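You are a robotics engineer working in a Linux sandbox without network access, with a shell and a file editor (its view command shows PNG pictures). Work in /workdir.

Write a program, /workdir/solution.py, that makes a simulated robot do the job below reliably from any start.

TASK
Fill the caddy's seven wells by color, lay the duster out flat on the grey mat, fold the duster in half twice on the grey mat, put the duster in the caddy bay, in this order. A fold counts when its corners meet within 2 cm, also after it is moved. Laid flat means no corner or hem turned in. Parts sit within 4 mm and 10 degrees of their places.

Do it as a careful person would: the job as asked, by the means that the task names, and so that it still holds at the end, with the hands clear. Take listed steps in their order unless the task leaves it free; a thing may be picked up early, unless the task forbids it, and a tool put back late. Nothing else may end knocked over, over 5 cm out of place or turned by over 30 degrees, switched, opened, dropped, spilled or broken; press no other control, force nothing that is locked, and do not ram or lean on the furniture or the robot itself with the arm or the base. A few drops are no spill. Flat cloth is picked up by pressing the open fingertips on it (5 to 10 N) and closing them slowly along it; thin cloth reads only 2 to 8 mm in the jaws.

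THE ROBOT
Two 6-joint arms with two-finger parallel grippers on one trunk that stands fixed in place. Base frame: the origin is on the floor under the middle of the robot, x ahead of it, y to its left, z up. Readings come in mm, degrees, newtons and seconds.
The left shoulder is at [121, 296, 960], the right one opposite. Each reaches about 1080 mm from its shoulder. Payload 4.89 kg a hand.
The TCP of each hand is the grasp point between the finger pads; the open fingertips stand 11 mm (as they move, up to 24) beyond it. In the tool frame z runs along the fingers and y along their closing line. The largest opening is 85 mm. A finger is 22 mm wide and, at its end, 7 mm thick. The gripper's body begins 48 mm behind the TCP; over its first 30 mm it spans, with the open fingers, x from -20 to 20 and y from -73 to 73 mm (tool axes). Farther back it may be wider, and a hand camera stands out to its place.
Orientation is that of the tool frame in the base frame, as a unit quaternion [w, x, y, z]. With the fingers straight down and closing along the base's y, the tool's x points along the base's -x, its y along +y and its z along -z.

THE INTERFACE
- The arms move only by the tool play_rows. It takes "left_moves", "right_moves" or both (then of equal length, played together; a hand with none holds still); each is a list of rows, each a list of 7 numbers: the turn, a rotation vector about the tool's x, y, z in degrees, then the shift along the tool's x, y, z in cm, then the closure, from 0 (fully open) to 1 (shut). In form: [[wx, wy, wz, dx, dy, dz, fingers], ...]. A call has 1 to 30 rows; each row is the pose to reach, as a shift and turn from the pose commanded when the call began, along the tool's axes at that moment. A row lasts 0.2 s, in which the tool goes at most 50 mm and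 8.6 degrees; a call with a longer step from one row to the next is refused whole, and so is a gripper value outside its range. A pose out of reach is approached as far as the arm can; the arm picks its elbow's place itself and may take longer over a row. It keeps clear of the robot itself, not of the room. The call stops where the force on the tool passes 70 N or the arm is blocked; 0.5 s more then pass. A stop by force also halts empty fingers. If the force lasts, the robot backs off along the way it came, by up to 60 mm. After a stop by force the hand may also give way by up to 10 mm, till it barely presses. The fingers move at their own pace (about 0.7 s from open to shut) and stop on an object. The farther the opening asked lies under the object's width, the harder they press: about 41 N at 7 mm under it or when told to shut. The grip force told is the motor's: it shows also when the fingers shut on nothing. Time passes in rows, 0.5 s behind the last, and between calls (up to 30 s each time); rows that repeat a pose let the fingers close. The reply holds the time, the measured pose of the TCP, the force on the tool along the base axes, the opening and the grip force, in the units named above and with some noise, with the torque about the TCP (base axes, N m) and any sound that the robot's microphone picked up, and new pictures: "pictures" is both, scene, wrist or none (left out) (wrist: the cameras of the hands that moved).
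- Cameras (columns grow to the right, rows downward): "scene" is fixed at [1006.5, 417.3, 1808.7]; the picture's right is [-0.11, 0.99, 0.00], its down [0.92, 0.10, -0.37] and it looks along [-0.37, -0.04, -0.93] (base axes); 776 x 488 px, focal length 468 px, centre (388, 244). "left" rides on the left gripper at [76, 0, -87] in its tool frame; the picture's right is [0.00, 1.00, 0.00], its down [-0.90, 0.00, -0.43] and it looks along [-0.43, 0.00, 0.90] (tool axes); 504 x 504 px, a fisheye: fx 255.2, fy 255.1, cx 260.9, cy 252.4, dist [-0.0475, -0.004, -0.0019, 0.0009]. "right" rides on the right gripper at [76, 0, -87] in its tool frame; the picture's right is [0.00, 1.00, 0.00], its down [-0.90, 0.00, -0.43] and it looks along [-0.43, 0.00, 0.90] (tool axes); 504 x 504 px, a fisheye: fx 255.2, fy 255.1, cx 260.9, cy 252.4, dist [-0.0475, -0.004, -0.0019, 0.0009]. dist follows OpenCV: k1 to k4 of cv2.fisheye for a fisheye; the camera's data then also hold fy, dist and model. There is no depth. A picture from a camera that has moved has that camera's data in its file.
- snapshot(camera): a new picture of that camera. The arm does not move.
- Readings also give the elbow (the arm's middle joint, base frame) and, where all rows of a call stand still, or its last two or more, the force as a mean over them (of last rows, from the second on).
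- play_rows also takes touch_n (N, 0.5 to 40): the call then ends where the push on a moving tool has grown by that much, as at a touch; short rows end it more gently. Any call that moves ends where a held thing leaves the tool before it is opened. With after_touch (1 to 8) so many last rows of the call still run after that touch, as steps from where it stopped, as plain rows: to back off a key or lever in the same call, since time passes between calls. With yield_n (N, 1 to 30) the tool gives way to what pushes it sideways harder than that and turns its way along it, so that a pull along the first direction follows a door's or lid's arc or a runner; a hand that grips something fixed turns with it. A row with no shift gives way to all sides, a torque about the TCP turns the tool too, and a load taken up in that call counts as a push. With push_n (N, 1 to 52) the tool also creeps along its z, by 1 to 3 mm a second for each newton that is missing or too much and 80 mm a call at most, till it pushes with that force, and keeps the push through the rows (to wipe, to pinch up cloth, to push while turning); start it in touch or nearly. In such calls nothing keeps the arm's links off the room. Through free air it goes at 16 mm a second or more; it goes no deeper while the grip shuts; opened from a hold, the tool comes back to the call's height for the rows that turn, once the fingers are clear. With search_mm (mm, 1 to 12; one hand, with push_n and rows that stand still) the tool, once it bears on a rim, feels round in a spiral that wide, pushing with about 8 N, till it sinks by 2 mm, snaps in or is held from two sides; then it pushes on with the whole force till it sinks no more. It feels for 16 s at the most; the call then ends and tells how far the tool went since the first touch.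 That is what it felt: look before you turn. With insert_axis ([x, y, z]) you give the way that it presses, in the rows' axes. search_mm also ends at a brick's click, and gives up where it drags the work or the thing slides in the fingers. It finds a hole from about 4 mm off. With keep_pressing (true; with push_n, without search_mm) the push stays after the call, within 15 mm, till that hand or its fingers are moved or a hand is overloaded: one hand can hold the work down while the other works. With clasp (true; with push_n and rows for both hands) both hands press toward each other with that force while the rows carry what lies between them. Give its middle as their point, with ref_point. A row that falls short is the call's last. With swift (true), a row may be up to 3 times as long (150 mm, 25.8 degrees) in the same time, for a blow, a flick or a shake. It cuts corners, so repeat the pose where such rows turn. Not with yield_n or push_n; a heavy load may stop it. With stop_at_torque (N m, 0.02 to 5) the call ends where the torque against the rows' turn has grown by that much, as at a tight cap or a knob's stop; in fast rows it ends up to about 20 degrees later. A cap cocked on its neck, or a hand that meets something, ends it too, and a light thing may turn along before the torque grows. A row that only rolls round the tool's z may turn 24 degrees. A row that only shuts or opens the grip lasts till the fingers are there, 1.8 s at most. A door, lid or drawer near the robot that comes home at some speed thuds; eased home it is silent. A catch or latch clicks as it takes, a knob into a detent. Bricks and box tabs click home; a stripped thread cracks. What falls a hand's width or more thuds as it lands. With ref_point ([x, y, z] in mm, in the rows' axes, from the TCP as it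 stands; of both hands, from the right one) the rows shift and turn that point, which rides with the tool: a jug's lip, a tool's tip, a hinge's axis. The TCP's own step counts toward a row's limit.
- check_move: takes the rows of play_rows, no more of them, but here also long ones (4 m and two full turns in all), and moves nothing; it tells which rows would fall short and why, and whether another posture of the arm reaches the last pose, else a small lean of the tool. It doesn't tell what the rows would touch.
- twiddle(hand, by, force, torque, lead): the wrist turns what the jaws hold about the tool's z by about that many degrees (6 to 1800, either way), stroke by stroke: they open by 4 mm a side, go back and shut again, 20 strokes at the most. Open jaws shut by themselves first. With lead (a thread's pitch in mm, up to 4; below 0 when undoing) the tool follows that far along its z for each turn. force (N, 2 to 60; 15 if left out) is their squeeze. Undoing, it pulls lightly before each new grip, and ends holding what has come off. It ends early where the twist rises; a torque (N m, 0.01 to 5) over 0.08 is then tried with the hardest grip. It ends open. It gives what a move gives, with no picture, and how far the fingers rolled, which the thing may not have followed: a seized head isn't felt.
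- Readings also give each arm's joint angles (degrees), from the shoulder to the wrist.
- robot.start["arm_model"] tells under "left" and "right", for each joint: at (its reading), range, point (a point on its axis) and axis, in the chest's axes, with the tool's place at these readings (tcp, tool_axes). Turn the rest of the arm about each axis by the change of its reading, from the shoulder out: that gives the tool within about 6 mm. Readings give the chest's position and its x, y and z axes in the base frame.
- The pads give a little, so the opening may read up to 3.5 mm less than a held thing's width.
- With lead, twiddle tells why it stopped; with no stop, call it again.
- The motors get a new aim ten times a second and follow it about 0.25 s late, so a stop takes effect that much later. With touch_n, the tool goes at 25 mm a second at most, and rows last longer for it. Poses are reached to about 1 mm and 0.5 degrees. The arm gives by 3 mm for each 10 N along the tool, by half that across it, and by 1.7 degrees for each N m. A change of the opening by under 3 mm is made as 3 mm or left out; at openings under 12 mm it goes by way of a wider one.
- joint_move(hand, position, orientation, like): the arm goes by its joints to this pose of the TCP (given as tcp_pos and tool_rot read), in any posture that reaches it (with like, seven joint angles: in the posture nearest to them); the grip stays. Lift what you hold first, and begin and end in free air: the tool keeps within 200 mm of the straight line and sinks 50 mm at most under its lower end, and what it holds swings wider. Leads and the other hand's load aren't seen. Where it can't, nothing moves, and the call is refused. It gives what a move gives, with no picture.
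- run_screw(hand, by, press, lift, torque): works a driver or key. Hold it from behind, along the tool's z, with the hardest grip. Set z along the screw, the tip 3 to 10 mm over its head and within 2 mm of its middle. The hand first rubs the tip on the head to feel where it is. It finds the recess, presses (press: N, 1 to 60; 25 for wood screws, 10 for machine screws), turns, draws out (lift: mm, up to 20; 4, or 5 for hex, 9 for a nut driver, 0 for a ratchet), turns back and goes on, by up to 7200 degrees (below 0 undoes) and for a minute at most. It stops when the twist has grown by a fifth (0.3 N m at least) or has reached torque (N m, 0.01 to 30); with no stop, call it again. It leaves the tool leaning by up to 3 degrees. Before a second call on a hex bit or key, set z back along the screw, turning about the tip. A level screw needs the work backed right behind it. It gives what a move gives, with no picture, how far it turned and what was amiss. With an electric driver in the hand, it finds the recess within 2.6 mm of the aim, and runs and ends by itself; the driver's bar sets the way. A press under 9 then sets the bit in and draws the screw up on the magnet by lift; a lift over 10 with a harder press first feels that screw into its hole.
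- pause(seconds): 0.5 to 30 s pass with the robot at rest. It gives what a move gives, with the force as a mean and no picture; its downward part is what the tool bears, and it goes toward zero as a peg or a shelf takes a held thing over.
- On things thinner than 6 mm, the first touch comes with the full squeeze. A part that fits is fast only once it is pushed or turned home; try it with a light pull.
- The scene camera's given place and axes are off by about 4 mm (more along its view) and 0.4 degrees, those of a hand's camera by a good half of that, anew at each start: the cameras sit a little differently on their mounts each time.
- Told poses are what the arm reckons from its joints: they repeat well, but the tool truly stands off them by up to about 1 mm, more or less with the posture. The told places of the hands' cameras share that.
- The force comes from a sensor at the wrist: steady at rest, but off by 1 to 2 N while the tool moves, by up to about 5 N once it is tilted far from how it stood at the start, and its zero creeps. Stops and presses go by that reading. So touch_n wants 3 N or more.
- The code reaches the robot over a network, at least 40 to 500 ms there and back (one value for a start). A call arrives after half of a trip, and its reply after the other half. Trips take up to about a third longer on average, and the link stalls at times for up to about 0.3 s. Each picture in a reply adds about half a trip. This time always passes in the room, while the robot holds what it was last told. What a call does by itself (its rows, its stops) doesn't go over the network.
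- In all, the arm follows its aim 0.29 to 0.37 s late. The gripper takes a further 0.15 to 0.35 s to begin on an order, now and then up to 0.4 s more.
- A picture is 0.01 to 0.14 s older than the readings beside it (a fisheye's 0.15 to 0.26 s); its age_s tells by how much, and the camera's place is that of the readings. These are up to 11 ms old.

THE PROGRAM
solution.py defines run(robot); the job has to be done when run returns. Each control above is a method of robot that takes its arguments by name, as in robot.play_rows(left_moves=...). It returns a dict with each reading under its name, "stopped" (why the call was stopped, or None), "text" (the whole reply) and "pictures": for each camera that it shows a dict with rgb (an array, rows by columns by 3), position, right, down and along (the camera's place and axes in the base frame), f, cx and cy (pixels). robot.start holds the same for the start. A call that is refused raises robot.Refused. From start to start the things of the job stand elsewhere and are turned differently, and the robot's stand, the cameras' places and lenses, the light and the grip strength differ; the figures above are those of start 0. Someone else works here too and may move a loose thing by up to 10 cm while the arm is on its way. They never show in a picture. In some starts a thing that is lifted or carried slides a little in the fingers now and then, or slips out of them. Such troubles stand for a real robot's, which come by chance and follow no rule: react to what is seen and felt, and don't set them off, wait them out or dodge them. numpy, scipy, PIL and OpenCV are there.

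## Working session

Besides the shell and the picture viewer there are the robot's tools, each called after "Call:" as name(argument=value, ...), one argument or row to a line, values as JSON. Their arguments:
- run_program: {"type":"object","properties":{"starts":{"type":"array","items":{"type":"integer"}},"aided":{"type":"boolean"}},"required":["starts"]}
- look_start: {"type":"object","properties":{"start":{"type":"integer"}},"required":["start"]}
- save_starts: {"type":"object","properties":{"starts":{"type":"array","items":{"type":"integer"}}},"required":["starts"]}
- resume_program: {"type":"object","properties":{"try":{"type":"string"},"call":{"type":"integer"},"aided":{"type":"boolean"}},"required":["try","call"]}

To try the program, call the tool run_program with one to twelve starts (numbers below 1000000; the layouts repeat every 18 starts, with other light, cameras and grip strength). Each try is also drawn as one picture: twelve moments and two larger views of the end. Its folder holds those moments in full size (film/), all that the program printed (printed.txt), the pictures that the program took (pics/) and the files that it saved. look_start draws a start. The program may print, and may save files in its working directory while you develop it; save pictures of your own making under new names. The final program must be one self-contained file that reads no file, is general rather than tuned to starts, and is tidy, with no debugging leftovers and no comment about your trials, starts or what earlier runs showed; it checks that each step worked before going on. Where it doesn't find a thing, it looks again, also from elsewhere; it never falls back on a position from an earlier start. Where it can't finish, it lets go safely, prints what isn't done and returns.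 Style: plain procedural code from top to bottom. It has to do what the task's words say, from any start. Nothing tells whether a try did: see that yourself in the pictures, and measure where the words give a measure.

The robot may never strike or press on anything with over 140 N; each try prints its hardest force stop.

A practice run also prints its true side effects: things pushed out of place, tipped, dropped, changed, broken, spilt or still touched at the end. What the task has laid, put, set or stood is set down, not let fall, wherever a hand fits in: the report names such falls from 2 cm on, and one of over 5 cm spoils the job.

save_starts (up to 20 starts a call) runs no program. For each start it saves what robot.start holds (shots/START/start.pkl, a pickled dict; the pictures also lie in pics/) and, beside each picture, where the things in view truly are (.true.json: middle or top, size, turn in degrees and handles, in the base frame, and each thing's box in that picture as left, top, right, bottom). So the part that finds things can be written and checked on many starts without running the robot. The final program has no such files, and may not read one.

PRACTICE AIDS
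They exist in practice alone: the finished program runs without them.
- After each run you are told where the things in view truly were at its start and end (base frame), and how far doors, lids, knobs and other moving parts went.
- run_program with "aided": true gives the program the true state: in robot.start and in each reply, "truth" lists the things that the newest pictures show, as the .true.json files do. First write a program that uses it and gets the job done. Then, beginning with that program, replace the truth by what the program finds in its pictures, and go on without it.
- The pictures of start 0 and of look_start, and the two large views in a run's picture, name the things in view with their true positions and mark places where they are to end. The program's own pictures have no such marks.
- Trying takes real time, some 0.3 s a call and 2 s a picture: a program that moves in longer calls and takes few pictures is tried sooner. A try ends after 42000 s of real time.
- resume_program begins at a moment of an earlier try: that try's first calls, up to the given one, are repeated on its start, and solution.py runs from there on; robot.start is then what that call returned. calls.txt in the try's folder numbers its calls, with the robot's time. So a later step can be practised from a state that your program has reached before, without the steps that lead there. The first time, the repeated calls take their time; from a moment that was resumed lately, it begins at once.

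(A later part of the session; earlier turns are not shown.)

```bash
cd /workdir; ls; ls dev; cat runs/099_start9/log.txt | head -60; cat dev/e9.py
```

```text
__pycache__
dev
my
pics
runs
shots
solution.py
start0
aid.py
cloth.py
core.py
dbg.py
e1.py
e2.py
e3.py
e4.py
e5.py
e6.py
e7.py
e8.py
e9.py
kin.py
last.py
lc.sh
lib.py
ls.sh
main.py
mk.sh
old
old_cloth_1.txt
old_cloth_2.txt
old_cloth_3.txt
old_cloth_4.txt
parts.py
pv.py
sc.py
see.py
show.py
sv.py
t1.py
t10.py
t11.py
t2.py
t3.py
t3b.py
t3c.py
t4.py
t5.py
t6.py
t7.py
t8.py
t9.py
t_det.py
util.py
v.py
wr.py
wv.py
 169 TRUE survey (-144,89,13) (146,89,10) (151,-203,6) (-140,-203,5) top 13.0 open 0.99 pairs 291 all 415 w 60.0 59.6
 178 start span 292 [146.  89.  10.] [ 151. -203.    6.] top 13.0 F [0.  0.7 0.4] w 40.4
 188   gathered [(8.5, 2.0)] 
 190 gathered span 259 [149.  73.  10.] [ 157. -186.    6.] top 16.0 F [0.1 0.4 0.1] w 2.0
 194 released span 259 [149.  73.  10.] [ 157. -186.    6.] top 21.0 F [ 0.   0.7 -0.4] w 40.0
 194 waited span 259 [149.  73.  10.] [ 157. -186.    6.] top 21.0 F [ 0.   0.7 -0.4] w 40.0
 219 pressed span 259 [149.  73.  10.] [ 157. -186.    6.] top 21.0 F [ 0.5 -0.5  6.1] w 40.0
 224 spread span 262 [149.  73.  10.] [ 150. -189.    8.] top 13.0 F [ 0.3 -0.7  3.1] w 85.2
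 226 lifted span 262 [149.  73.  10.] [ 151. -189.    8.] top 13.0 F [-0.2  0.3  0.1] w 85.2
 232 pressed crease span 262 [149.  73.  10.] [ 151. -189.    8.] top 13.0 F [ 0.6 -4.8 15.5] w 0.0
 234 lifted span 262 [149.  73.  10.] [ 151. -189.    8.] top 13.0 F [-0.1  0.9  0.7] w 0.0

def st(tag,cam='left'):
    note(S['robot'].snapshot(camera=cam)); d=tr(('duster',))[0]
    C=np.array([to_bench(c) for c in d['own_corners']]); C[:,2]-=722
    log(tag,'span %.0f'%dist(C[1],C[2]),C[1].round(),C[2].round(),'top',d['top_z']-722,'F',force('right'),'w',width('right'))
def run(robot):
    dbg_begin(robot,9)
    ring=survey()
    Q=tool_rot(0.,50.)
    travel('left', tip_pose(at((-20,-57),MAT_TOP+40),Q),Q,85.)
    h='right'; xy=np.array([130.,-57.]); R=tool_rot(180.)
    if margin(h,at(xy,800),R)<0: R=tool_rot(0.)
    up=lambda z,w,p=xy: (tip_pose(at(p,MAT_TOP+z),R,w),R,w)
    travel(h,*up(70,40.)); st('start')
    press({h:(xy,R)},40.); gather([h]); st('gathered')
    move(h,(None,None,40.,3),(None,None,None,2),up(60,40.)); st('released')
    robot.pause(seconds=20); st('waited')
    press({h:(xy,R)},40.,6.); st('pressed')
    together((opened([h],85.),12),({},2),push_n=6.); st('spread')
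    move(h,up(8,85.),up(60,85.)); st('lifted')
    move(h,up(40,0.)); press({h:(xy,R)},0.,15.); st('pressed crease')
    move(h,up(8,0.),up(60,0.)); st('lifted')
    move(h,up(40,0.)); press({h:(xy,R)},0.,5.)
    move(h,(pose(h)[0]+[0,0,0],None,None,1),push_n=35.); together(({},10),push_n=35.); st('hard')
    move(h,up(8,0.),up(60,0.)); st('lifted')
    c=np.array([141.,84.])
    move(h,up(40,0.,c)); press({h:(c,R)},0.,10.); st('pressed corner')
    move(h,up(8,0.,c),up(60,0.,c)); st('lifted')
    press({h:(c,R)},0.,10.); together(({},15),push_n=35.); robot.pause(seconds=10); st('hard corner')
    move(h,up(8,0.,c),up(60,0.,c)); st('lifted')
```

```bash
cd /workdir/dev; wc -l core.py kin.py see.py parts.py cloth.py main.py dbg.py; cat core.py
```

```text
  156 core.py
   92 kin.py
  130 see.py
  425 parts.py
  579 cloth.py
   44 main.py
   45 dbg.py
 1471 total
import itertools

import cv2
import numpy as np
from scipy import ndimage
from scipy.optimize import least_squares, linear_sum_assignment
from scipy.spatial.transform import Rotation

HANDS = ('left', 'right')
UP = np.array([0.0, 0.0, 1.0])
LENS = np.array([76.0, 0.0, -87.0])        # hand camera, tool frame
TABLE, MAT_TOP = 720.0, 722.0
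MAT_HALF = np.array([200.0, 220.0])
WALLS = np.array([715.0, 345.0])           # at the bench's end and behind it, from the mat's middle
ARM_RADIUS = 65.0
HAND_BULK = np.array([[85.0, 0.0, -92.0], [0.0, 62.0, -58.0], [0.0, -62.0, -58.0]])

S = {}                                     # robot, newest readings and what has been found


class Trouble(Exception):
    """A step that can't be finished."""


# ---------------------------------------------------------------- geometry

def unit(v):
    v = np.asarray(v, float)
    return v / (np.linalg.norm(v) + 1e-12)


def dist(a, b):
    return np.linalg.norm(np.asarray(a)[..., :2] - np.asarray(b)[..., :2], axis=-1)


def at(xy, z):
    return np.array([xy[0], xy[1], z], float)


def heading(deg):
    return np.array([np.cos(np.radians(deg)), np.sin(np.radians(deg))])


def bearing(v):
    return float(np.degrees(np.arctan2(v[1], v[0])))


def wrap(deg):
    return (deg + 180.0) % 360.0 - 180.0


def axes(deg):
    """Rows: the x and y directions of a frame turned by `deg`."""
    return np.array([heading(deg), heading(deg + 90.0)])


def turn(axis, deg):
    x, y, z = unit(axis)
    K = np.array([[0.0, -z, y], [z, 0.0, -x], [-y, x, 0.0]])
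    return np.eye(3) + np.sin(np.radians(deg)) * K + (1.0 - np.cos(np.radians(deg))) * K @ K


def tool_rot(yaw, tilt=0.0):
    """Fingers down, camera behind them as seen along `yaw`, fingertips swung forward by `tilt`."""
    return turn(UP, yaw) @ turn([0, 1, 0], 180.0 - tilt)


def reach_rot(yaw, tilt):
    """Fingertips swung toward `yaw` by `tilt`, with the camera above them."""
    return tool_rot(yaw + 180.0, -tilt)


# ---------------------------------------------------------------- readings and moves, in the bench's frame

def to_bench(p):
    return S['bench'] @ (np.asarray(p, float) - S['origin'])


def note(reply):
    S['now'].update({k: v for k, v in reply.items() if k != 'pictures'})
    return reply


def pose(hand):
    w, x, y, z = S['now'][hand + '_tool_rot']
    return to_bench(S['now'][hand + '_tcp_pos']), S['bench'] @ Rotation.from_quat([x, y, z, w]).as_matrix()


def width(hand):
    return S['now'][hand + '_grip_width']


def force(hand):
    return S['bench'] @ S['now'][hand + '_force']


def closure(opening):
    return float(np.clip(1.0 - opening / 85.0, 0.0, 1.0))


def finger_length(opening):
    """How far the fingertips stand beyond the TCP."""
    return float(np.interp(opening, [0, 20, 42, 60, 85], [23.5, 23.3, 21.8, 18.5, 10.7]))


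def sample(hand, stops, speed):
    """Poses and openings, one for each row, along straight legs through `stops` (place, rotation, opening, rows)."""
    p, R = pose(hand)
    w = S['opening'][hand]
    rows = []
    for stop in stops:
        q, Q, v, n = (old if new is None else new for old, new in zip((p, R, w, 1), (*stop, None, None, None)))
        spin = Rotation.from_matrix(R.T @ Q).as_rotvec()
        n = int(np.ceil(max(n, np.linalg.norm(q - p) / (0.2 * speed), np.degrees(np.linalg.norm(spin)) / 8.0)))
        rows += [(p + t * (q - p), R @ Rotation.from_rotvec(t * spin).as_matrix(), w + t * (v - w)) for t in np.arange(1, n + 1) / n]
        p, R, w = q, Q, v
    return rows


def play(tracks, **options):
    """Plays the rows of one or both hands; tells whether they all ran."""
    n = max(len(track) for track in tracks.values())
    for first in range(0, n, 30):
        moves = {}
        for hand, track in tracks.items():
            p, R = pose(hand)
            rows = (track + [track[-1]] * n)[first:min(first + 30, n)]
            moves[hand + '_moves'] = [[*np.degrees(Rotation.from_matrix(R.T @ Q).as_rotvec()).tolist(), *(R.T @ (q - p) / 10).tolist(), closure(w)]
                                      for q, Q, w in rows]
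            S['opening'][hand] = rows[-1][2]
        reply = note(S['robot'].play_rows(**moves, **options))
        if reply['stopped'] or 'short by' in reply['text']:
            if not options: log('SHORT', (reply['stopped'] or '')[:70], [l[-130:] for l in reply['text'].split('\n') if 'short by' in l]) #DBG
            return False
    return True


def move(hand, *stops, speed=220.0, **options):
    return play({hand: sample(hand, stops, speed)}, **options)


def placed(pic):
    """A picture with its camera's place and axes in the bench's frame."""
    return {**pic, 'position': to_bench(pic['position']), **{k: S['bench'] @ pic[k] for k in ('right', 'down', 'along')}}


def snap(camera):
    pic = placed(note(S['robot'].snapshot(camera=camera))['pictures'][camera])
    pic['position'] = pic['position'] + S['lens_shift'][camera] @ [pic['right'], pic['down'], pic['along']]
    return pic


def begin(robot):
    S.update(robot=robot, now=dict(robot.start), origin=np.zeros(3), bench=np.eye(3), arms=read_arms(robot.start))
    S['opening'] = {hand: width(hand) for hand in HANDS}
    S['lens_shift'] = {camera: np.zeros(3) for camera in (*HANDS, 'scene')}
```

```bash
cd /workdir/dev; cat cloth.py
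```

```text
# ---------------------------------------------------------------- seeing the duster

SIDE = 298.0                               # of the flat duster
FOUR_LAYERS = 3.0                          # the least that they read in the jaws
NEAREST_PINCH = 385.0                      # to a shoulder: a folded arm doesn't press evenly


def yellowness(rgb):
    return np.nan_to_num((rgb[..., :2].min(-1) - rgb[..., 2]) / (rgb[..., :2].max(-1) + 20.0))


def disc(radius):
    return cv2.getStructuringElement(cv2.MORPH_ELLIPSE, (2 * radius + 1, 2 * radius + 1))


def duster_outline(pic, z=MAT_TOP + 2.0):
    """Points 1 mm apart round the largest strongly yellow patch of the bench, counter-clockwise; None if there is none."""
    grid = plan_grid((130.0, 10.0), (560.0, 330.0), 1.0)
    yellow = cv2.GaussianBlur(yellowness(colours(pic, grid, z)), (0, 0), 1.0)
    if np.sum(yellow > 0.36) < 1500:
        return None
    level = np.percentile(yellow[yellow > 0.36], 75)
    core = cv2.morphologyEx(np.uint8(yellow > 0.66 * level), cv2.MORPH_OPEN, disc(2))
    mask = cv2.morphologyEx(cv2.dilate(core, disc(4)) & (yellow > 0.42 * level), cv2.MORPH_CLOSE, disc(2))
    rings = cv2.findContours(mask, cv2.RETR_EXTERNAL, cv2.CHAIN_APPROX_NONE)[0]
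    if not rings:
        return None
    column, row = max(rings, key=cv2.contourArea)[::-1, 0].T
    ring = ndimage.gaussian_filter1d(grid[row, column], 1.5, axis=0, mode='wrap')
    run = np.cumsum(dist(ring, np.roll(ring, 1, 0)))
    return np.column_stack([np.interp(np.arange(run[-1]), run, c, period=run[-1]) for c in ring.T])


def share(ring):
    """How much of the flat duster an outline covers."""
    return cv2.contourArea(np.float32(ring)) / SIDE ** 2


def cross(a, b):
    return a[..., 0] * b[..., 1] - a[..., 1] * b[..., 0]


def stretch(ring, first, last):
    return np.roll(ring, -first, 0)[:(last - first) % len(ring) + 1]


def line_through(points):
    along, spot = cv2.fitLine(np.float32(points), cv2.DIST_HUBER, 1.0, 0.01, 0.01).reshape(2, 2).astype(float)
    return spot, along * np.sign(along @ (points[-1] - points[0]) + 1e-9)


def meeting(a, b):
    return a[0] + a[1] * cross(b[0] - a[0], b[1]) / (cross(a[1], b[1]) + 1e-9)


def four_corners(ring):
    """Where the four sides of a roughly square-cornered outline meet, counter-clockwise."""
    marks = np.sort(cv2.convexHull(np.float32(ring[::4]), returnPoints=False)[:, 0]) * 4
    hull = ring[marks]
    spans = cross(hull[None, :, None] - hull[:, None, None], hull[None, None, :] - hull[:, None, None])
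    i, j = np.unravel_index((spans.max(2) - spans.min(2)).argmax(), spans.shape[:2])
    marks = np.sort(marks[[i, spans[i, j].argmin(), j, spans[i, j].argmax()]])
    sides = [stretch(ring, a, b) for a, b in zip(marks, np.roll(marks, -1))]
    lines = [line_through(side[len(side) // 12:len(side) - len(side) // 12]) for side in sides]
    return np.array([meeting(lines[k - 1], lines[k]) for k in range(4)])


def likely_corners(ring):
    """Points of an outline that may be corners of the cloth: how unlike one each is, its index, and the directions of its two hems."""
    onward, back = (np.roll(ring, -step, 0) - ring for step in (30, -30))
    angle = np.degrees(np.arctan2(cross(onward, back), np.sum(onward * back, 1))) % 360.0
    found = []
    for k in np.flatnonzero((ndimage.minimum_filter1d(angle, 61, mode='wrap') == angle) & (angle < 135.0)):
        hems = stretch(ring, k + 10, k + 70), stretch(ring, k - 70, k - 10)[::-1]
        lines = [line_through(hem) for hem in hems]
        bent = sum(abs(cross(hem - spot, along)).max() for hem, (spot, along) in zip(hems, lines))
        skew = abs(wrap(bearing(lines[1][1]) - bearing(lines[0][1]) - 90.0))
        found.append((min(bent / 5.0, 2.0) + skew / 15.0 + min(dist(meeting(*lines), ring[k]) / 15.0, 1.5), k, lines[0][1], lines[1][1]))
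    return found


def hem_at(pic, spot, outward):
    """Where the yellow ends on a line through `spot`."""
    grid = plan_grid(spot, (30.0, 8.0), 0.5, bearing(outward))
    profile = yellowness(colours(pic, grid, MAT_TOP + 1.0)).mean(0)
    return grid[16, np.convolve(profile, [-1, -1, -1, -1, 0, 1, 1, 1, 1], 'valid').argmax() + 4]


def survey():
    """The duster's outline with both hands drawn back."""
    for hand in HANDS + HANDS:
        park(hand)
    ring = duster_outline(snap('scene'))
    dbg_cloth('survey') #DBG
    for spot in [(0.0, -60.0), (300.0, -60.0), (0.0, 160.0), (300.0, 160.0)]:
        if ring is not None and share(ring) > 0.08:
            return ring
        ring = duster_outline(without_hand(look_from(S['lead'], np.array(spot), 1090.0, 0.0)))
        park(S['lead'])
    raise Trouble('the duster is not to be seen')


def measure(centre, yaw, z):
    """The duster's outline seen from above along `yaw`, which makes it truest across that line."""
    hand, height = S['lead'], 1100.0
    views = [(at(centre[:2] - 0.2 * (height - TABLE) * heading(a), height) - reach_rot(a, 8.0) @ LENS, reach_rot(a, 8.0)) for a in (yaw, yaw + 180.0)]
    views += [(at(centre[:2] + 0.2 * (height - TABLE) * heading(a), height) - tool_rot(a, 8.0) @ LENS, tool_rot(a, 8.0)) for a in (yaw, yaw + 180.0)]
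    views = [view for view in views if margin(hand, *view) > 0.0]
    if views:
        travel(hand, *views[0], 0.0)
    ring = duster_outline(without_hand(look(hand) if views else look_from(hand, centre, height, 0.0)), z)
    park(hand)
    return ring


# ---------------------------------------------------------------- planning for one or both hands

def tip_pose(tip, R, opening=0.0):
    """The TCP's place with the fingertips over `tip` and their lowest edge at its height."""
    return tip - finger_length(opening) * R[:, 2] + 11.0 * abs(R[2, 0]) * UP


def arm_gap(poses):
    """The least gap between the two arms, taken as chains of balls."""
    chains = []
    for hand, (p, R) in poses.items():
        base, elbow, fore, neck, wrist, _ = posture(hand, p, R)[2]
        side, flange = neck - fore, p - 110.0 * R[:, 2]
        links = [(base + side, elbow + side, 70.0), (elbow, fore, 50.0), (neck, wrist, 50.0), (wrist, flange, 50.0), (flange, p, 30.0), (flange, p + R @ LENS, 30.0)]
        chains.append(np.concatenate([np.linspace([*a, radius], [*b, radius], 12) for a, b, radius in links]))
    a, b = chains[0][:, None], chains[-1]
    return np.min(np.linalg.norm(a[..., :3] - b[:, :3], axis=2) - a[..., 3] - b[:, 3]) if len(chains) > 1 else np.inf


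def reaching(hand, tip, R, opening=0.0):
    """TCP and rotation that bring the fingertips to `tip`, swung outward as far as the reach asks for, and that swing
    (degrees; infinite if none does). Near the bench both fingertips stay at one height."""
    low = tip[2] < MAT_TOP + 20.0
    axis = np.cross(at(tip - shoulder(hand), 0.0), UP)
    axis = R[:, 1] * np.sign(R[:, 1] @ axis + 1e-9) if low else axis
    for swing in range(0, 58, 3):
        Q = turn(axis, swing) @ R
        if min(margin(hand, tip_pose(tip + rise * UP, Q), Q) for rise in (0.0, 70.0 * low)) > 6.0:
            return tip_pose(tip, Q, opening), Q, swing
    return tip_pose(tip, R, opening), R, np.inf


def splayed(tip, yaw, other):
    """The tool's rotation along `yaw`, leaning away from the other hand's fingertips where they are close."""
    return tool_rot(yaw, np.clip((240.0 - dist(tip, other)) / 5.0, 0.0, 22.0) * np.sign(heading(yaw) @ (other - tip)[:2]))


def plan_ways(ways, leans=None):
    """Fingertip places and rotations along each hand's way, a list of places and closing directions that begins with the pinch;
    None if the arms can't go there. `leans` may give, by hand, the tilt to keep toward the left of the closing direction."""
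    choices = []
    for (hand, way), other in zip(ways.items(), reversed(ways.values())):
        choices.append([])
        for side in (90.0, -90.0):
            track = [(tip, tool_rot(closing + side, leans[hand] * side / 90.0) if leans else splayed(tip, closing + side, near)) for (tip, closing), (near, _) in zip(way, other)]
            poses = [reaching(hand, *stop) for stop in track]
            swings, rolls = np.array([(swing, posture(hand, p, R)[1]) for p, R, swing in poses]).T
            if swings.max() < np.inf and np.all(abs(np.diff(rolls)) < 150.0) and dist(way[0][0], shoulder(hand)) > NEAREST_PINCH:
                choices[-1].append((swings.max() + 2 * swings[0] + abs(rolls).max() / 10, track, [stop[:2] for stop in poses]))
    for combination in sorted(itertools.product(*choices), key=lambda c: sum(choice[0] for choice in c)):
        if all(arm_gap(dict(zip(ways, poses))) > 12.0 for poses in zip(*[choice[2] for choice in combination])):
            return dict(zip(ways, [choice[1] for choice in combination]))
    return None


def bar_ways(grips, route):
    """Ways for two hands that hold the ends of a line of cloth. `grips` gives each hand's pinch as place and closing direction,
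    `route` the line's middle, height, bearing from the left hand to the right, and length."""
    ways = {}
    for hand, sign in zip(HANDS, (-0.5, 0.5)):
        xy, closing = grips[hand]
        ways[hand] = [(at(xy, MAT_TOP), closing)]
        across = 90.0 * np.sign(wrap(closing - route[0][2]))
        ways[hand] += [(at(middle + sign * length * heading(yaw), MAT_TOP + z), yaw + across) for middle, z, yaw, length in route]
    return ways


def swung(grips, height, start, yaw):
    """A route that lifts a line of cloth to this height and takes it, turning, to a new place."""
    line = grips['right'][0] - grips['left'][0]
    middle, length = (grips['right'][0] + grips['left'][0]) / 2, np.linalg.norm(line)
    turning = wrap(yaw - bearing(line))
    steps = [(0.0, 60.0), (0.25, height), (0.5, height), (0.75, height), (1.0, height)]
    return [(middle + t * (start - middle), z, bearing(line) + t * turning, length) for t, z in steps]


# ---------------------------------------------------------------- handling cloth

def together(*legs, speed=150.0, **options):
    """Moves hands in step. Each leg gives, by hand, (place, rotation, opening) and the least number of rows."""
    now = {hand: (*pose(hand), S['opening'][hand]) for stops, _ in legs for hand in stops}
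    tracks = {hand: [] for hand in now}
    for stops, rows in legs:
        for hand, old in now.items():
            now[hand] = p, R, _ = [a if b is None else b for a, b in zip(old, (*stops.get(hand, ()), None, None, None))]
            rows = max(rows, np.linalg.norm(p - old[0]) / (0.2 * speed), np.degrees(Rotation.from_matrix(old[1].T @ R).magnitude()) / 8.0)
        for hand in now:
            tracks[hand].append((*now[hand], np.ceil(rows)))
    return play({hand: sample(hand, track, speed) for hand, track in tracks.items()}, **options)


def shifted(hands, shift):
    return {hand: (pose(hand)[0] + shift,) for hand in hands}


def opened(hands, opening):
    return {hand: (None, None, opening) for hand in hands}


def has_cloth(hands):
    return all(width(hand) > 0.8 for hand in hands)


def press(grips, opening, push=7.5):
    """Sets the open fingertips on the cloth, at a place and with a rotation for each hand."""
    over = lambda z: {hand: (tip_pose(at(xy, MAT_TOP + z), R, opening), R, opening) for hand, (xy, R) in grips.items()}
    together((over(22.0), 2), (over(7.0), 3))
    together((opened(grips, opening), 7), push_n=push)


def gather(hands, push=7.5):
    """Closes the pressed fingers slowly along the cloth and eases off."""
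    if not together((opened(hands, 0.0), 9), ({}, 2), push_n=push) and 'force' not in (S['now']['stopped'] or ''):
        together((opened(hands, 0.0), 1), ({}, 3), push_n=push)
    log('  gathered', [(round(force(hand)[2], 1), width(hand)) for hand in hands], S['now']['stopped'] or '') #DBG
    together((shifted(hands, 6.0 * UP), 2), ({}, 2))
    return has_cloth(hands)


def follow(tracks, first, last=None, speed=130.0):
    """Takes the held cloth along a part of the planned tracks, keeping each hand as far off its track as it is now.
    Tells whether the cloth is still in the fingers."""
    off = {hand: track[first - 1][1].T @ at(fingertips(hand) - track[first - 1][0], 0.0) for hand, track in tracks.items()}
    legs = [({hand: reaching(hand, tip + at(R @ off[hand], 0.0), R)[:2] for hand, (tip, R) in zip(tracks, stops)}, 1) for stops in zip(*tracks.values())]
    arrived = together(*legs[first:last], speed=speed)
    if not arrived: log('LOST', [width(hand) for hand in HANDS]) #DBG
    return has_cloth(tracks) and (arrived or together(legs[first:last][-1], speed=speed) or has_cloth(tracks))


def fingertips(hand):
    p, R = pose(hand)
    return p + finger_length(S['opening'][hand]) * R[:, 2]


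def rise_clear(hands):
    """Lifts the empty hands off the bench, drawing the right one aside where the arms would meet."""
    together((shifted(hands, 26.0 * UP), 3))
    (p, R), left = pose('right'), pose('left')
    if arm_gap({'left': left, 'right': (p + 70.0 * UP, R)}) < 25.0:
        aside = [p + at(120.0 * heading(yaw), 15.0) for yaw in range(0, 360, 30)]
        move('right', (max(aside, key=lambda q: min(arm_gap({'left': left, 'right': (q, R)}), 3.0 * margin('right', q, R))), R))
    together((shifted(hands, 35.0 * UP), 2))


def let_go(hands, opening=30.0):
    """Lowers whatever is still held to the bench, opens and rises."""
    for hand in hands:
        tip = fingertips(hand)
        if has_cloth([hand]) and S['opening'][hand] == 0.0 and tip[2] > MAT_TOP + 35.0:
            move(hand, reaching(hand, at(np.clip(tip[:2], -130.0, 130.0), MAT_TOP + 25.0), pose(hand)[1])[:2], speed=130.0)
    together((opened(hands, opening), 3), ({}, 2))
    rise_clear(hands)


def stroke(hand, start, end, R, opening):
    """Sweeps the fingertips just over the cloth, which lays down what stands up, and rises."""
    (p, P, _), (q, Q, _) = (reaching(hand, at(xy, MAT_TOP + 3.5), R, opening) for xy in (start, end))
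    move(hand, (p + 10.0 * UP, P), (p, P, None, 3), (q, Q, None, 11))
    move(hand, (pose(hand)[0] + 55.0 * UP, None))


def pinch_corners(tracks, corners):
    """Looks at each corner from close above, corrects the aim by what it sees, and pinches."""
    grips = {}
    for hand, (corner, inward) in corners.items():
        xy, R = tracks[hand][0][0][:2], reaching(hand, *tracks[hand][0])[1]
        travel(hand, tip_pose(at(xy, MAT_TOP + 70.0), R), R, 85.0)
        ring = duster_outline(look(hand))
        near = [] if ring is None else ring[dist(ring, corner) < 28.0]
        if len(near) < 20:
            return False
        seen = near[np.argmin(near @ inward)]
        log('  corner', hand, corner, seen - corner) #DBG
        grips[hand] = xy + seen - corner, R
    press(grips, 45.0)
    return gather(list(grips))


# ---------------------------------------------------------------- laying the duster flat

def drag_by_corner(ring, corners):
    """Draws the duster across the mat by one corner, which opens it out behind."""
    hand, goal = S['lead'], np.array([-110.0, -10.0] if ring[:, 0].mean() > 50.0 else [230.0, -70.0])
    ahead = unit(goal - ring.mean(0))
    for _, k, onward, back in sorted(corners, key=lambda c: c[0] - ring[c[1]] @ ahead / 40.0):
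        inward = unit(onward + back)
        hem, across = sorted((onward, back), key=lambda along: -along @ ahead)
        xy, closing = ring[k] + 31.0 * hem + 13.0 * across, bearing(hem)
        trailing = closing + wrap(bearing(-ahead) - bearing(inward))
        way = [(at(xy, MAT_TOP), closing), (at(xy + 25.0 * ahead, MAT_TOP + 60.0), closing), (at(xy + 0.35 * (goal - xy), MAT_TOP + 70.0), trailing)]
        way += [(at(goal - short * ahead, MAT_TOP + z), trailing) for short, z in ((30.0, 65.0), (-5.0, 35.0), (0.0, 18.0))]
        tracks = plan_ways({hand: way})
        if tracks:
            log('drag', ring[k], closing) #DBG
            if pinch_corners(tracks, {hand: (ring[k], inward)}):
                follow(tracks, 1)
            let_go([hand], 45.0)
            return


def plan_lay(ring, a, b):
    """Tracks that hang the duster from two corners and lay it out on the mat, the corners by hand, and the way that it is drawn."""
    yaw, centre = (-80.0, np.array([14.0, -30.0])) if S['oblique'] else (0.0, np.array([0.0, -48.0]))
    ahead = heading(yaw - 90.0 if S['oblique'] else yaw + 90.0)
    end = centre + (SIDE / 2 - 37.0) * ahead
    ends = [(ring[a[1]], a[2], heading(bearing(a[2]) + 90.0)), (ring[b[1]], b[3], heading(bearing(b[3]) - 90.0))]
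    ends.sort(key=lambda e: e[0] @ heading(yaw))
    grips = {hand: (corner + 16.0 * along + 15.0 * inward, bearing(inward)) for hand, (corner, along, inward) in zip(HANDS, ends)}
    route = swung(grips, 300.0, end - 305.0 * ahead, yaw)
    route += [(end - back * ahead, z, route[-1][2], SIDE - 36.0) for back, z in ((305.0, 300.0), (275.0, 250.0), (80.0, 80.0), (10.0, 25.0), (0.0, 15.0))]
    return plan_ways(bar_ways(grips, route)), {hand: (e[0], unit(e[1] + e[2])) for hand, e in zip(HANDS, ends)}, ahead


def hem_flaw(ring, a, b):
    """How unlike one whole hem the outline is between two corners. A short one must have a notch, where a pleat ends."""
    chord, hem = ring[b[1]] - ring[a[1]], stretch(ring, a[1], b[1])
    slack, aside = SIDE - np.linalg.norm(chord), cross(hem - hem[0], unit(chord))
    hull = cv2.convexHull(np.float32([*hem, hem.mean(0) + 200.0 * heading(bearing(chord) + 90.0)]))
    notch = max(cv2.pointPolygonTest(hull, tuple(point), True) for point in hem[::3])
    return a[0] + b[0] + max(slack / np.interp(notch, [4.0, 9.0], [20.0, 100.0]), -slack / 4.0 - 2.0) + aside.max() / 20.0 + 9.0 * (slack > 175.0)


def lay_by_hem(ring, corners):
    """Hangs the duster from the two likeliest ends of a hem and lays it on the mat; False if no such hem is in reach."""
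    pairs = sorted(((hem_flaw(ring, a, b), a, b) for a, b in itertools.permutations(corners, 2)), key=lambda pair: pair[0])
    log('pairs', [(round(c, 1), ring[a[1]].round(), ring[b[1]].round()) for c, a, b in pairs[:3]]) #DBG
    for flaw, a, b in pairs:
        tracks, held, ahead = plan_lay(ring, a, b) if flaw < 13.0 else (None, None, None)
        if tracks:
            if pinch_corners(tracks, held) and follow(tracks, 1, 6):
                together(({hand: reaching(hand, *track[6])[:2] for hand, track in tracks.items()}, 8), touch_n=7.0)
                log('  taut', dist(fingertips('left'), fingertips('right')).round(), force('left'), force('right'), width('left'), width('right')) #DBG
                if follow(tracks, 7):
                    middle = (fingertips('left') + fingertips('right'))[:2] / 2
                    for hand in HANDS:
                        xy = fingertips(hand)[:2]
                        move(hand, (None, None, 60.0, 4), (None, None, None, 2))
                        stroke(hand, xy, xy + 60.0 * ahead + 12.0 * unit(xy - middle), tracks[hand][-1][1], 60.0)
                        park(hand, 35.0 * (S['oblique'] and hand == 'left'))
                    return True
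            let_go(HANDS, 45.0)
            return True
    return False


def on_mat(points):
    return bool((abs(points) < MAT_HALF - 2.0).all())


def corner_lack(ring):
    """The corners that an outline's sides make, and how far it stays from each."""
    quad = four_corners(ring)
    return quad, np.array([dist(ring, corner).min() for corner in quad])


def smooth_corners(ring):
    """Strokes each curled corner outward with shut fingers."""
    quad, lack = corner_lack(ring)
    curled = [k for k in range(4) if lack[k] > 4.0]
    for hand in sorted(HANDS, key=lambda h: h != S['lead']):
        for k in list(curled):
            outward = unit(quad[k] - quad.mean(0))
            ends = quad[k] - (lack[k] + 45.0) * outward, quad[k] + 8.0 * outward
            tracks = plan_ways({hand: [(at(xy, MAT_TOP), bearing(outward)) for xy in ends]})
            if tracks:
                p, R, _ = reaching(hand, *tracks[hand][0])
                travel(hand, p + 60.0 * UP, R, 0.0)
                stroke(hand, *ends, tracks[hand][0][1], 0.0)
                curled.remove(k)
        park(hand)


def lies_flat(ring):
    if share(ring) < 0.88:
        return False
    quad, lack = corner_lack(ring)
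    sides = dist(quad, np.roll(quad, -1, 0))
    dent = max(cv2.pointPolygonTest(np.float32(quad), tuple(point), True) for point in ring[::5])
    log('flat?', round(share(ring), 3), sides.round(), np.round(lack, 1), round(dent, 1)) #DBG
    return share(ring) > 0.945 and sides.min() > SIDE - 13.0 and max(lack) < 7.0 and dent < 7.0 and on_mat(ring)


def lay_flat():
    """Drags, hangs and strokes the duster till it lies flat on the mat; tells its outline."""
    chance, strokes = np.random.default_rng(int(S['now']['clock'])), 0
    for attempt in range(V.get('tries', 16)):
        ring = survey()
        if lies_flat(ring):
            return ring
        if strokes < 2 and share(ring) > 0.925 and on_mat(ring) and 4.0 < corner_lack(ring)[1].max() < 20.0:
            smooth_corners(ring)
            strokes += 1
            continue
        strokes = 0
        corners = [(flaw + min(attempt / 4, 2.0) * chance.random(), *rest) for flaw, *rest in likely_corners(ring)]
        log('share', round(share(ring), 2), [(round(c[0], 1), ring[c[1]].round()) for c in corners]) #DBG
        if share(ring) < 0.42 or not lay_by_hem(ring, corners):
            drag_by_corner(ring, corners)
    raise Trouble('the duster does not lie flat')


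# ---------------------------------------------------------------- folding and stowing

def midline(ring, yaw):
    """The middles of the two opposite sides of an outline that lie along `yaw`, in that order."""
    quad = four_corners(ring)
    middles = (quad + np.roll(quad, -1, 0)) / 2
    k = np.argmin(middles @ heading(yaw))
    return middles[k], middles[k - 2]


def plan_fold(grips, end, yaw, ahead, leans=(None,)):
    """Tracks that lift the cloth by its middle line till both halves hang, trail them along `ahead`,
    and lay that line down along `yaw` at about `end`."""
    for askew, lean in itertools.product((0.0, -6.0, 6.0, -12.0, 12.0), leans):
        onward = heading(ahead + askew)
        route = swung(grips, 165.0, end - 215.0 * onward, yaw + askew)
        route += [(end - back * onward, z, *route[-1][2:]) for back, z in ((210.0, 124.0), (105.0, 93.0), (20.0, 22.0), (0.0, 12.0))]
        tracks = plan_ways(bar_ways(grips, route), lean)
        if tracks:
            log('  plan', askew, lean) #DBG
            return tracks
    return None


def measured_midline(ring, yaw, z):
    """The midline along `yaw` after a close look; None if the duster is no longer what it was."""
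    a, b = midline(ring, yaw)
    close = S['ring'] = measure((a + b) / 2, bearing(b - a), z)
    if close is not None: log('close', (dist(four_corners(close), np.roll(four_corners(close), -1, 0))).round(1)) #DBG
    return midline(close, bearing(b - a)) if close is not None and abs(share(close) - share(ring)) < 0.08 else None


def fold_once(ring):
    """Lifts the flat duster by the middles of two opposite hems and lays it down doubled, its crease toward the robot."""
    line = measured_midline(ring, -90.0 * S['oblique'], MAT_TOP + 2.0)
    if line is None:
        return
    log('fold 1', *line); dbg_cloth('flat') #DBG
    along = unit(line[1] - line[0])
    grips = {hand: (end + inside * along, bearing(along) + 90.0) for hand, end, inside in zip(HANDS, line, (25.0, -25.0))}
    tracks = plan_fold(grips, np.array([0.0, -176.0]), -8.0, -98.0)
    if tracks:
        grips = {hand: (grips[hand][0], reaching(hand, *tracks[hand][0])[1]) for hand in HANDS}
        for hand, (xy, R) in grips.items():
            travel(hand, tip_pose(at(xy, MAT_TOP + 70.0), R), R, 43.0)
        press(grips, 43.0)
        if gather(HANDS):
            follow(tracks, 1)
        let_go(HANDS)


def slide_top(hand, xy, shift, R):
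    """Slides the upper half of the doubled duster over the lower one."""
    travel(hand, tip_pose(at(xy, MAT_TOP + 55.0), R, 85.0), R, 85.0)
    press({hand: (xy, R)}, 85.0, 5.0)
    move(hand, (pose(hand)[0] + at(shift, 0.0), None, None, 7), (None, None, None, 2), push_n=5.0)
    move(hand, (pose(hand)[0] + 8.0 * UP, None, None, 2), (pose(hand)[0] + 55.0 * UP,))


def raise_ruck(crease, hem):
    """Makes both halves of the doubled duster stand in one ruck along its midline. Fingertips gather only the layer
    that they bear on, so the upper half is slid back while they gather the lower one."""
    outward = unit(hem - crease)
    spots = crease + 42.0 * outward, hem - 3.0 * outward
    for hand in sorted(HANDS, key=lambda h: h != S['lead']):
        tracks = plan_ways({hand: [(at(xy, MAT_TOP), bearing(outward) + 90.0) for xy in (spots[0], spots[0] - 24.0 * outward, spots[1])]})
        if tracks:
            break
    else:
        return
    R, _, Q = (reaching(hand, *stop)[1] for stop in tracks[hand])
    slide_top(hand, spots[0], -V.get('slide', 23.0) * outward, R)
    dbg_diff('slid', hand) #DBG
    travel(hand, tip_pose(at(spots[1], MAT_TOP + 55.0), Q, 50.0), Q, 50.0)
    press({hand: (spots[1], Q)}, 50.0)
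    gather([hand])
    move(hand, (pose(hand)[0] + 25.0 * UP,), (pose(hand)[0] + 4.0 * UP,), speed=60.0)
    move(hand, (None, None, 50.0, 3), (None, None, None, 2), (pose(hand)[0] + 55.0 * UP,))
    dbg_diff('rucked', hand) #DBG
    slide_top(hand, spots[0] + 3.0 * outward, V.get('slide', 23.0) * outward, R)
    dbg_diff('back', hand) #DBG
    park(hand)


def fold_again(ring):
    """Takes the doubled duster by a ruck along its midline, hangs it from there and lays it down in four."""
    line = measured_midline(ring, 82.0, MAT_TOP + 4.0)
    if line is None:
        return
    log('ruck', *line) #DBG
    raise_ruck(*line)
    line = measured_midline(ring, 82.0, MAT_TOP + 4.0)
    if line is None:
        return
    log('fold 2', *line) #DBG
    far, near = sorted(HANDS, key=lambda hand: hand != S['lead'])
    outward = unit(line[1] - line[0])
    grips = {hand: (line[1] - inside * outward, bearing(outward) - 90.0) for hand, inside in ((far, 20.0), (near, 122.0))}
    leans = [{near: a, far: -b} for a, b in ((14.0, 8.0), (20.0, 12.0), (26.0, 14.0))]
    tracks = plan_fold(grips, np.array([140.0, -112.0]), 90.0 if far == 'right' else -90.0, 0.0, leans)
    if not tracks:
        return
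    rotation = {hand: reaching(hand, *tracks[hand][0])[1] for hand in HANDS}
    over = lambda hand, z, opening: (tip_pose(at(grips[hand][0], MAT_TOP + z), rotation[hand], opening), rotation[hand], opening)
    travel(near, *over(near, 80.0, 60.0))
    travel(far, *over(far, 70.0, 58.0))
    for hand in (far, near):
        move(hand, *[over(hand, 4.5, opening) for opening in (58.0, 38.0, 19.0, 0.0)], (None, None, None, 1), speed=80.0)
        dbg_diff('taken', hand) #DBG
        if width(hand) < FOUR_LAYERS:
            break
        if hand == far:
            move(hand, over(hand, 45.0, 0.0), over(hand, 14.0, 0.0), speed=80.0)
    else:
        if follow(tracks, 1, 6):
            dbg_cloth('hanging', near) #DBG
            follow(tracks, 6)
    let_go(HANDS)


def lies_folded(ring, long_side, slack):
    """Whether an outline is that of the duster folded with its layers on one another: a layer that is off sticks out."""
    if abs(share(ring) * 2.0 * SIDE / long_side - 1.0) > 0.2:
        return False
    quad, lack = corner_lack(ring)
    excess = np.sort(dist(quad, np.roll(quad, -1, 0))) - [SIDE / 2, SIDE / 2, long_side, long_side]
    dent = max(abs(cv2.pointPolygonTest(np.float32(quad), tuple(point), True)) for point in ring[::5])
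    log('folded?', round(share(ring), 3), excess.round(1), lack.round(1), round(dent, 1)) #DBG
    return abs(excess).max() < slack and lack.max() < slack and dent < slack


def stow(ring):
    """Takes the folded duster by the middle of its last fold and draws it over the wall into the bay."""
    hand = S['lead']
    line = measured_midline(ring, 90.0, MAT_TOP + 6.0)
    if line is None:
        return
    closing = bearing(line[1] - line[0]) - 90.0
    outward, bay, yaw = heading(closing), on_caddy(BAY), closing + (S['caddy'][1] - closing + 45.0) % 90.0 - 45.0
    quad = four_corners(S['ring'])
    k = np.argmax((quad + np.roll(quad, -1, 0)) @ outward)
    fold, closing = (quad[k] + quad[k - 3]) / 2, bearing(quad[k - 3] - quad[k]) - 90.0
    outward = heading(closing)
    pin, ahead = fold - 30.0 * outward, heading(yaw)
    way = [(at(pin, MAT_TOP), closing), (at(pin + 5.0 * outward, MAT_TOP + 45.0), closing), (at(pin + 50.0 * outward, MAT_TOP + 100.0), closing)]
    way += [(at(bay + step * ahead, WELL_FLOOR + z), yaw) for step, z in ((-170.0, 96.0), (-10.0, 96.0), (45.0, 50.0), (58.0, 22.0), (56.0, 12.0))]
    tracks = plan_ways({hand: way})
    log('stow', quad.round().tolist(), bay, yaw, bool(tracks)); dbg_cloth('packet') #DBG
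    if not tracks:
        return
    R = turn(np.cross(UP, at(outward, 0.0)), 4.0) @ reaching(hand, *tracks[hand][0])[1]
    centred = lambda opening: pin + opening / 2 * outward
    travel(hand, tip_pose(at(centred(52.0), MAT_TOP + 70.0), R), R, 52.0)
    press({hand: (centred(52.0), R)}, 52.0, 7.0)
    z = pose(hand)[0][2]
    move(hand, *[(at(tip_pose(at(centred(w), z), R, w), z), R, w, 2) for w in np.linspace(46.0, 0.0, 9)], (None, None, 0.0, 2), push_n=7.0)
    move(hand, (None, None, 0.0, 3), push_n=7.0)
    dbg_cloth('scooped', hand) #DBG
    if width(hand) > FOUR_LAYERS:
        follow(tracks, 1, speed=100.0)
    let_go([hand], 26.0)
```

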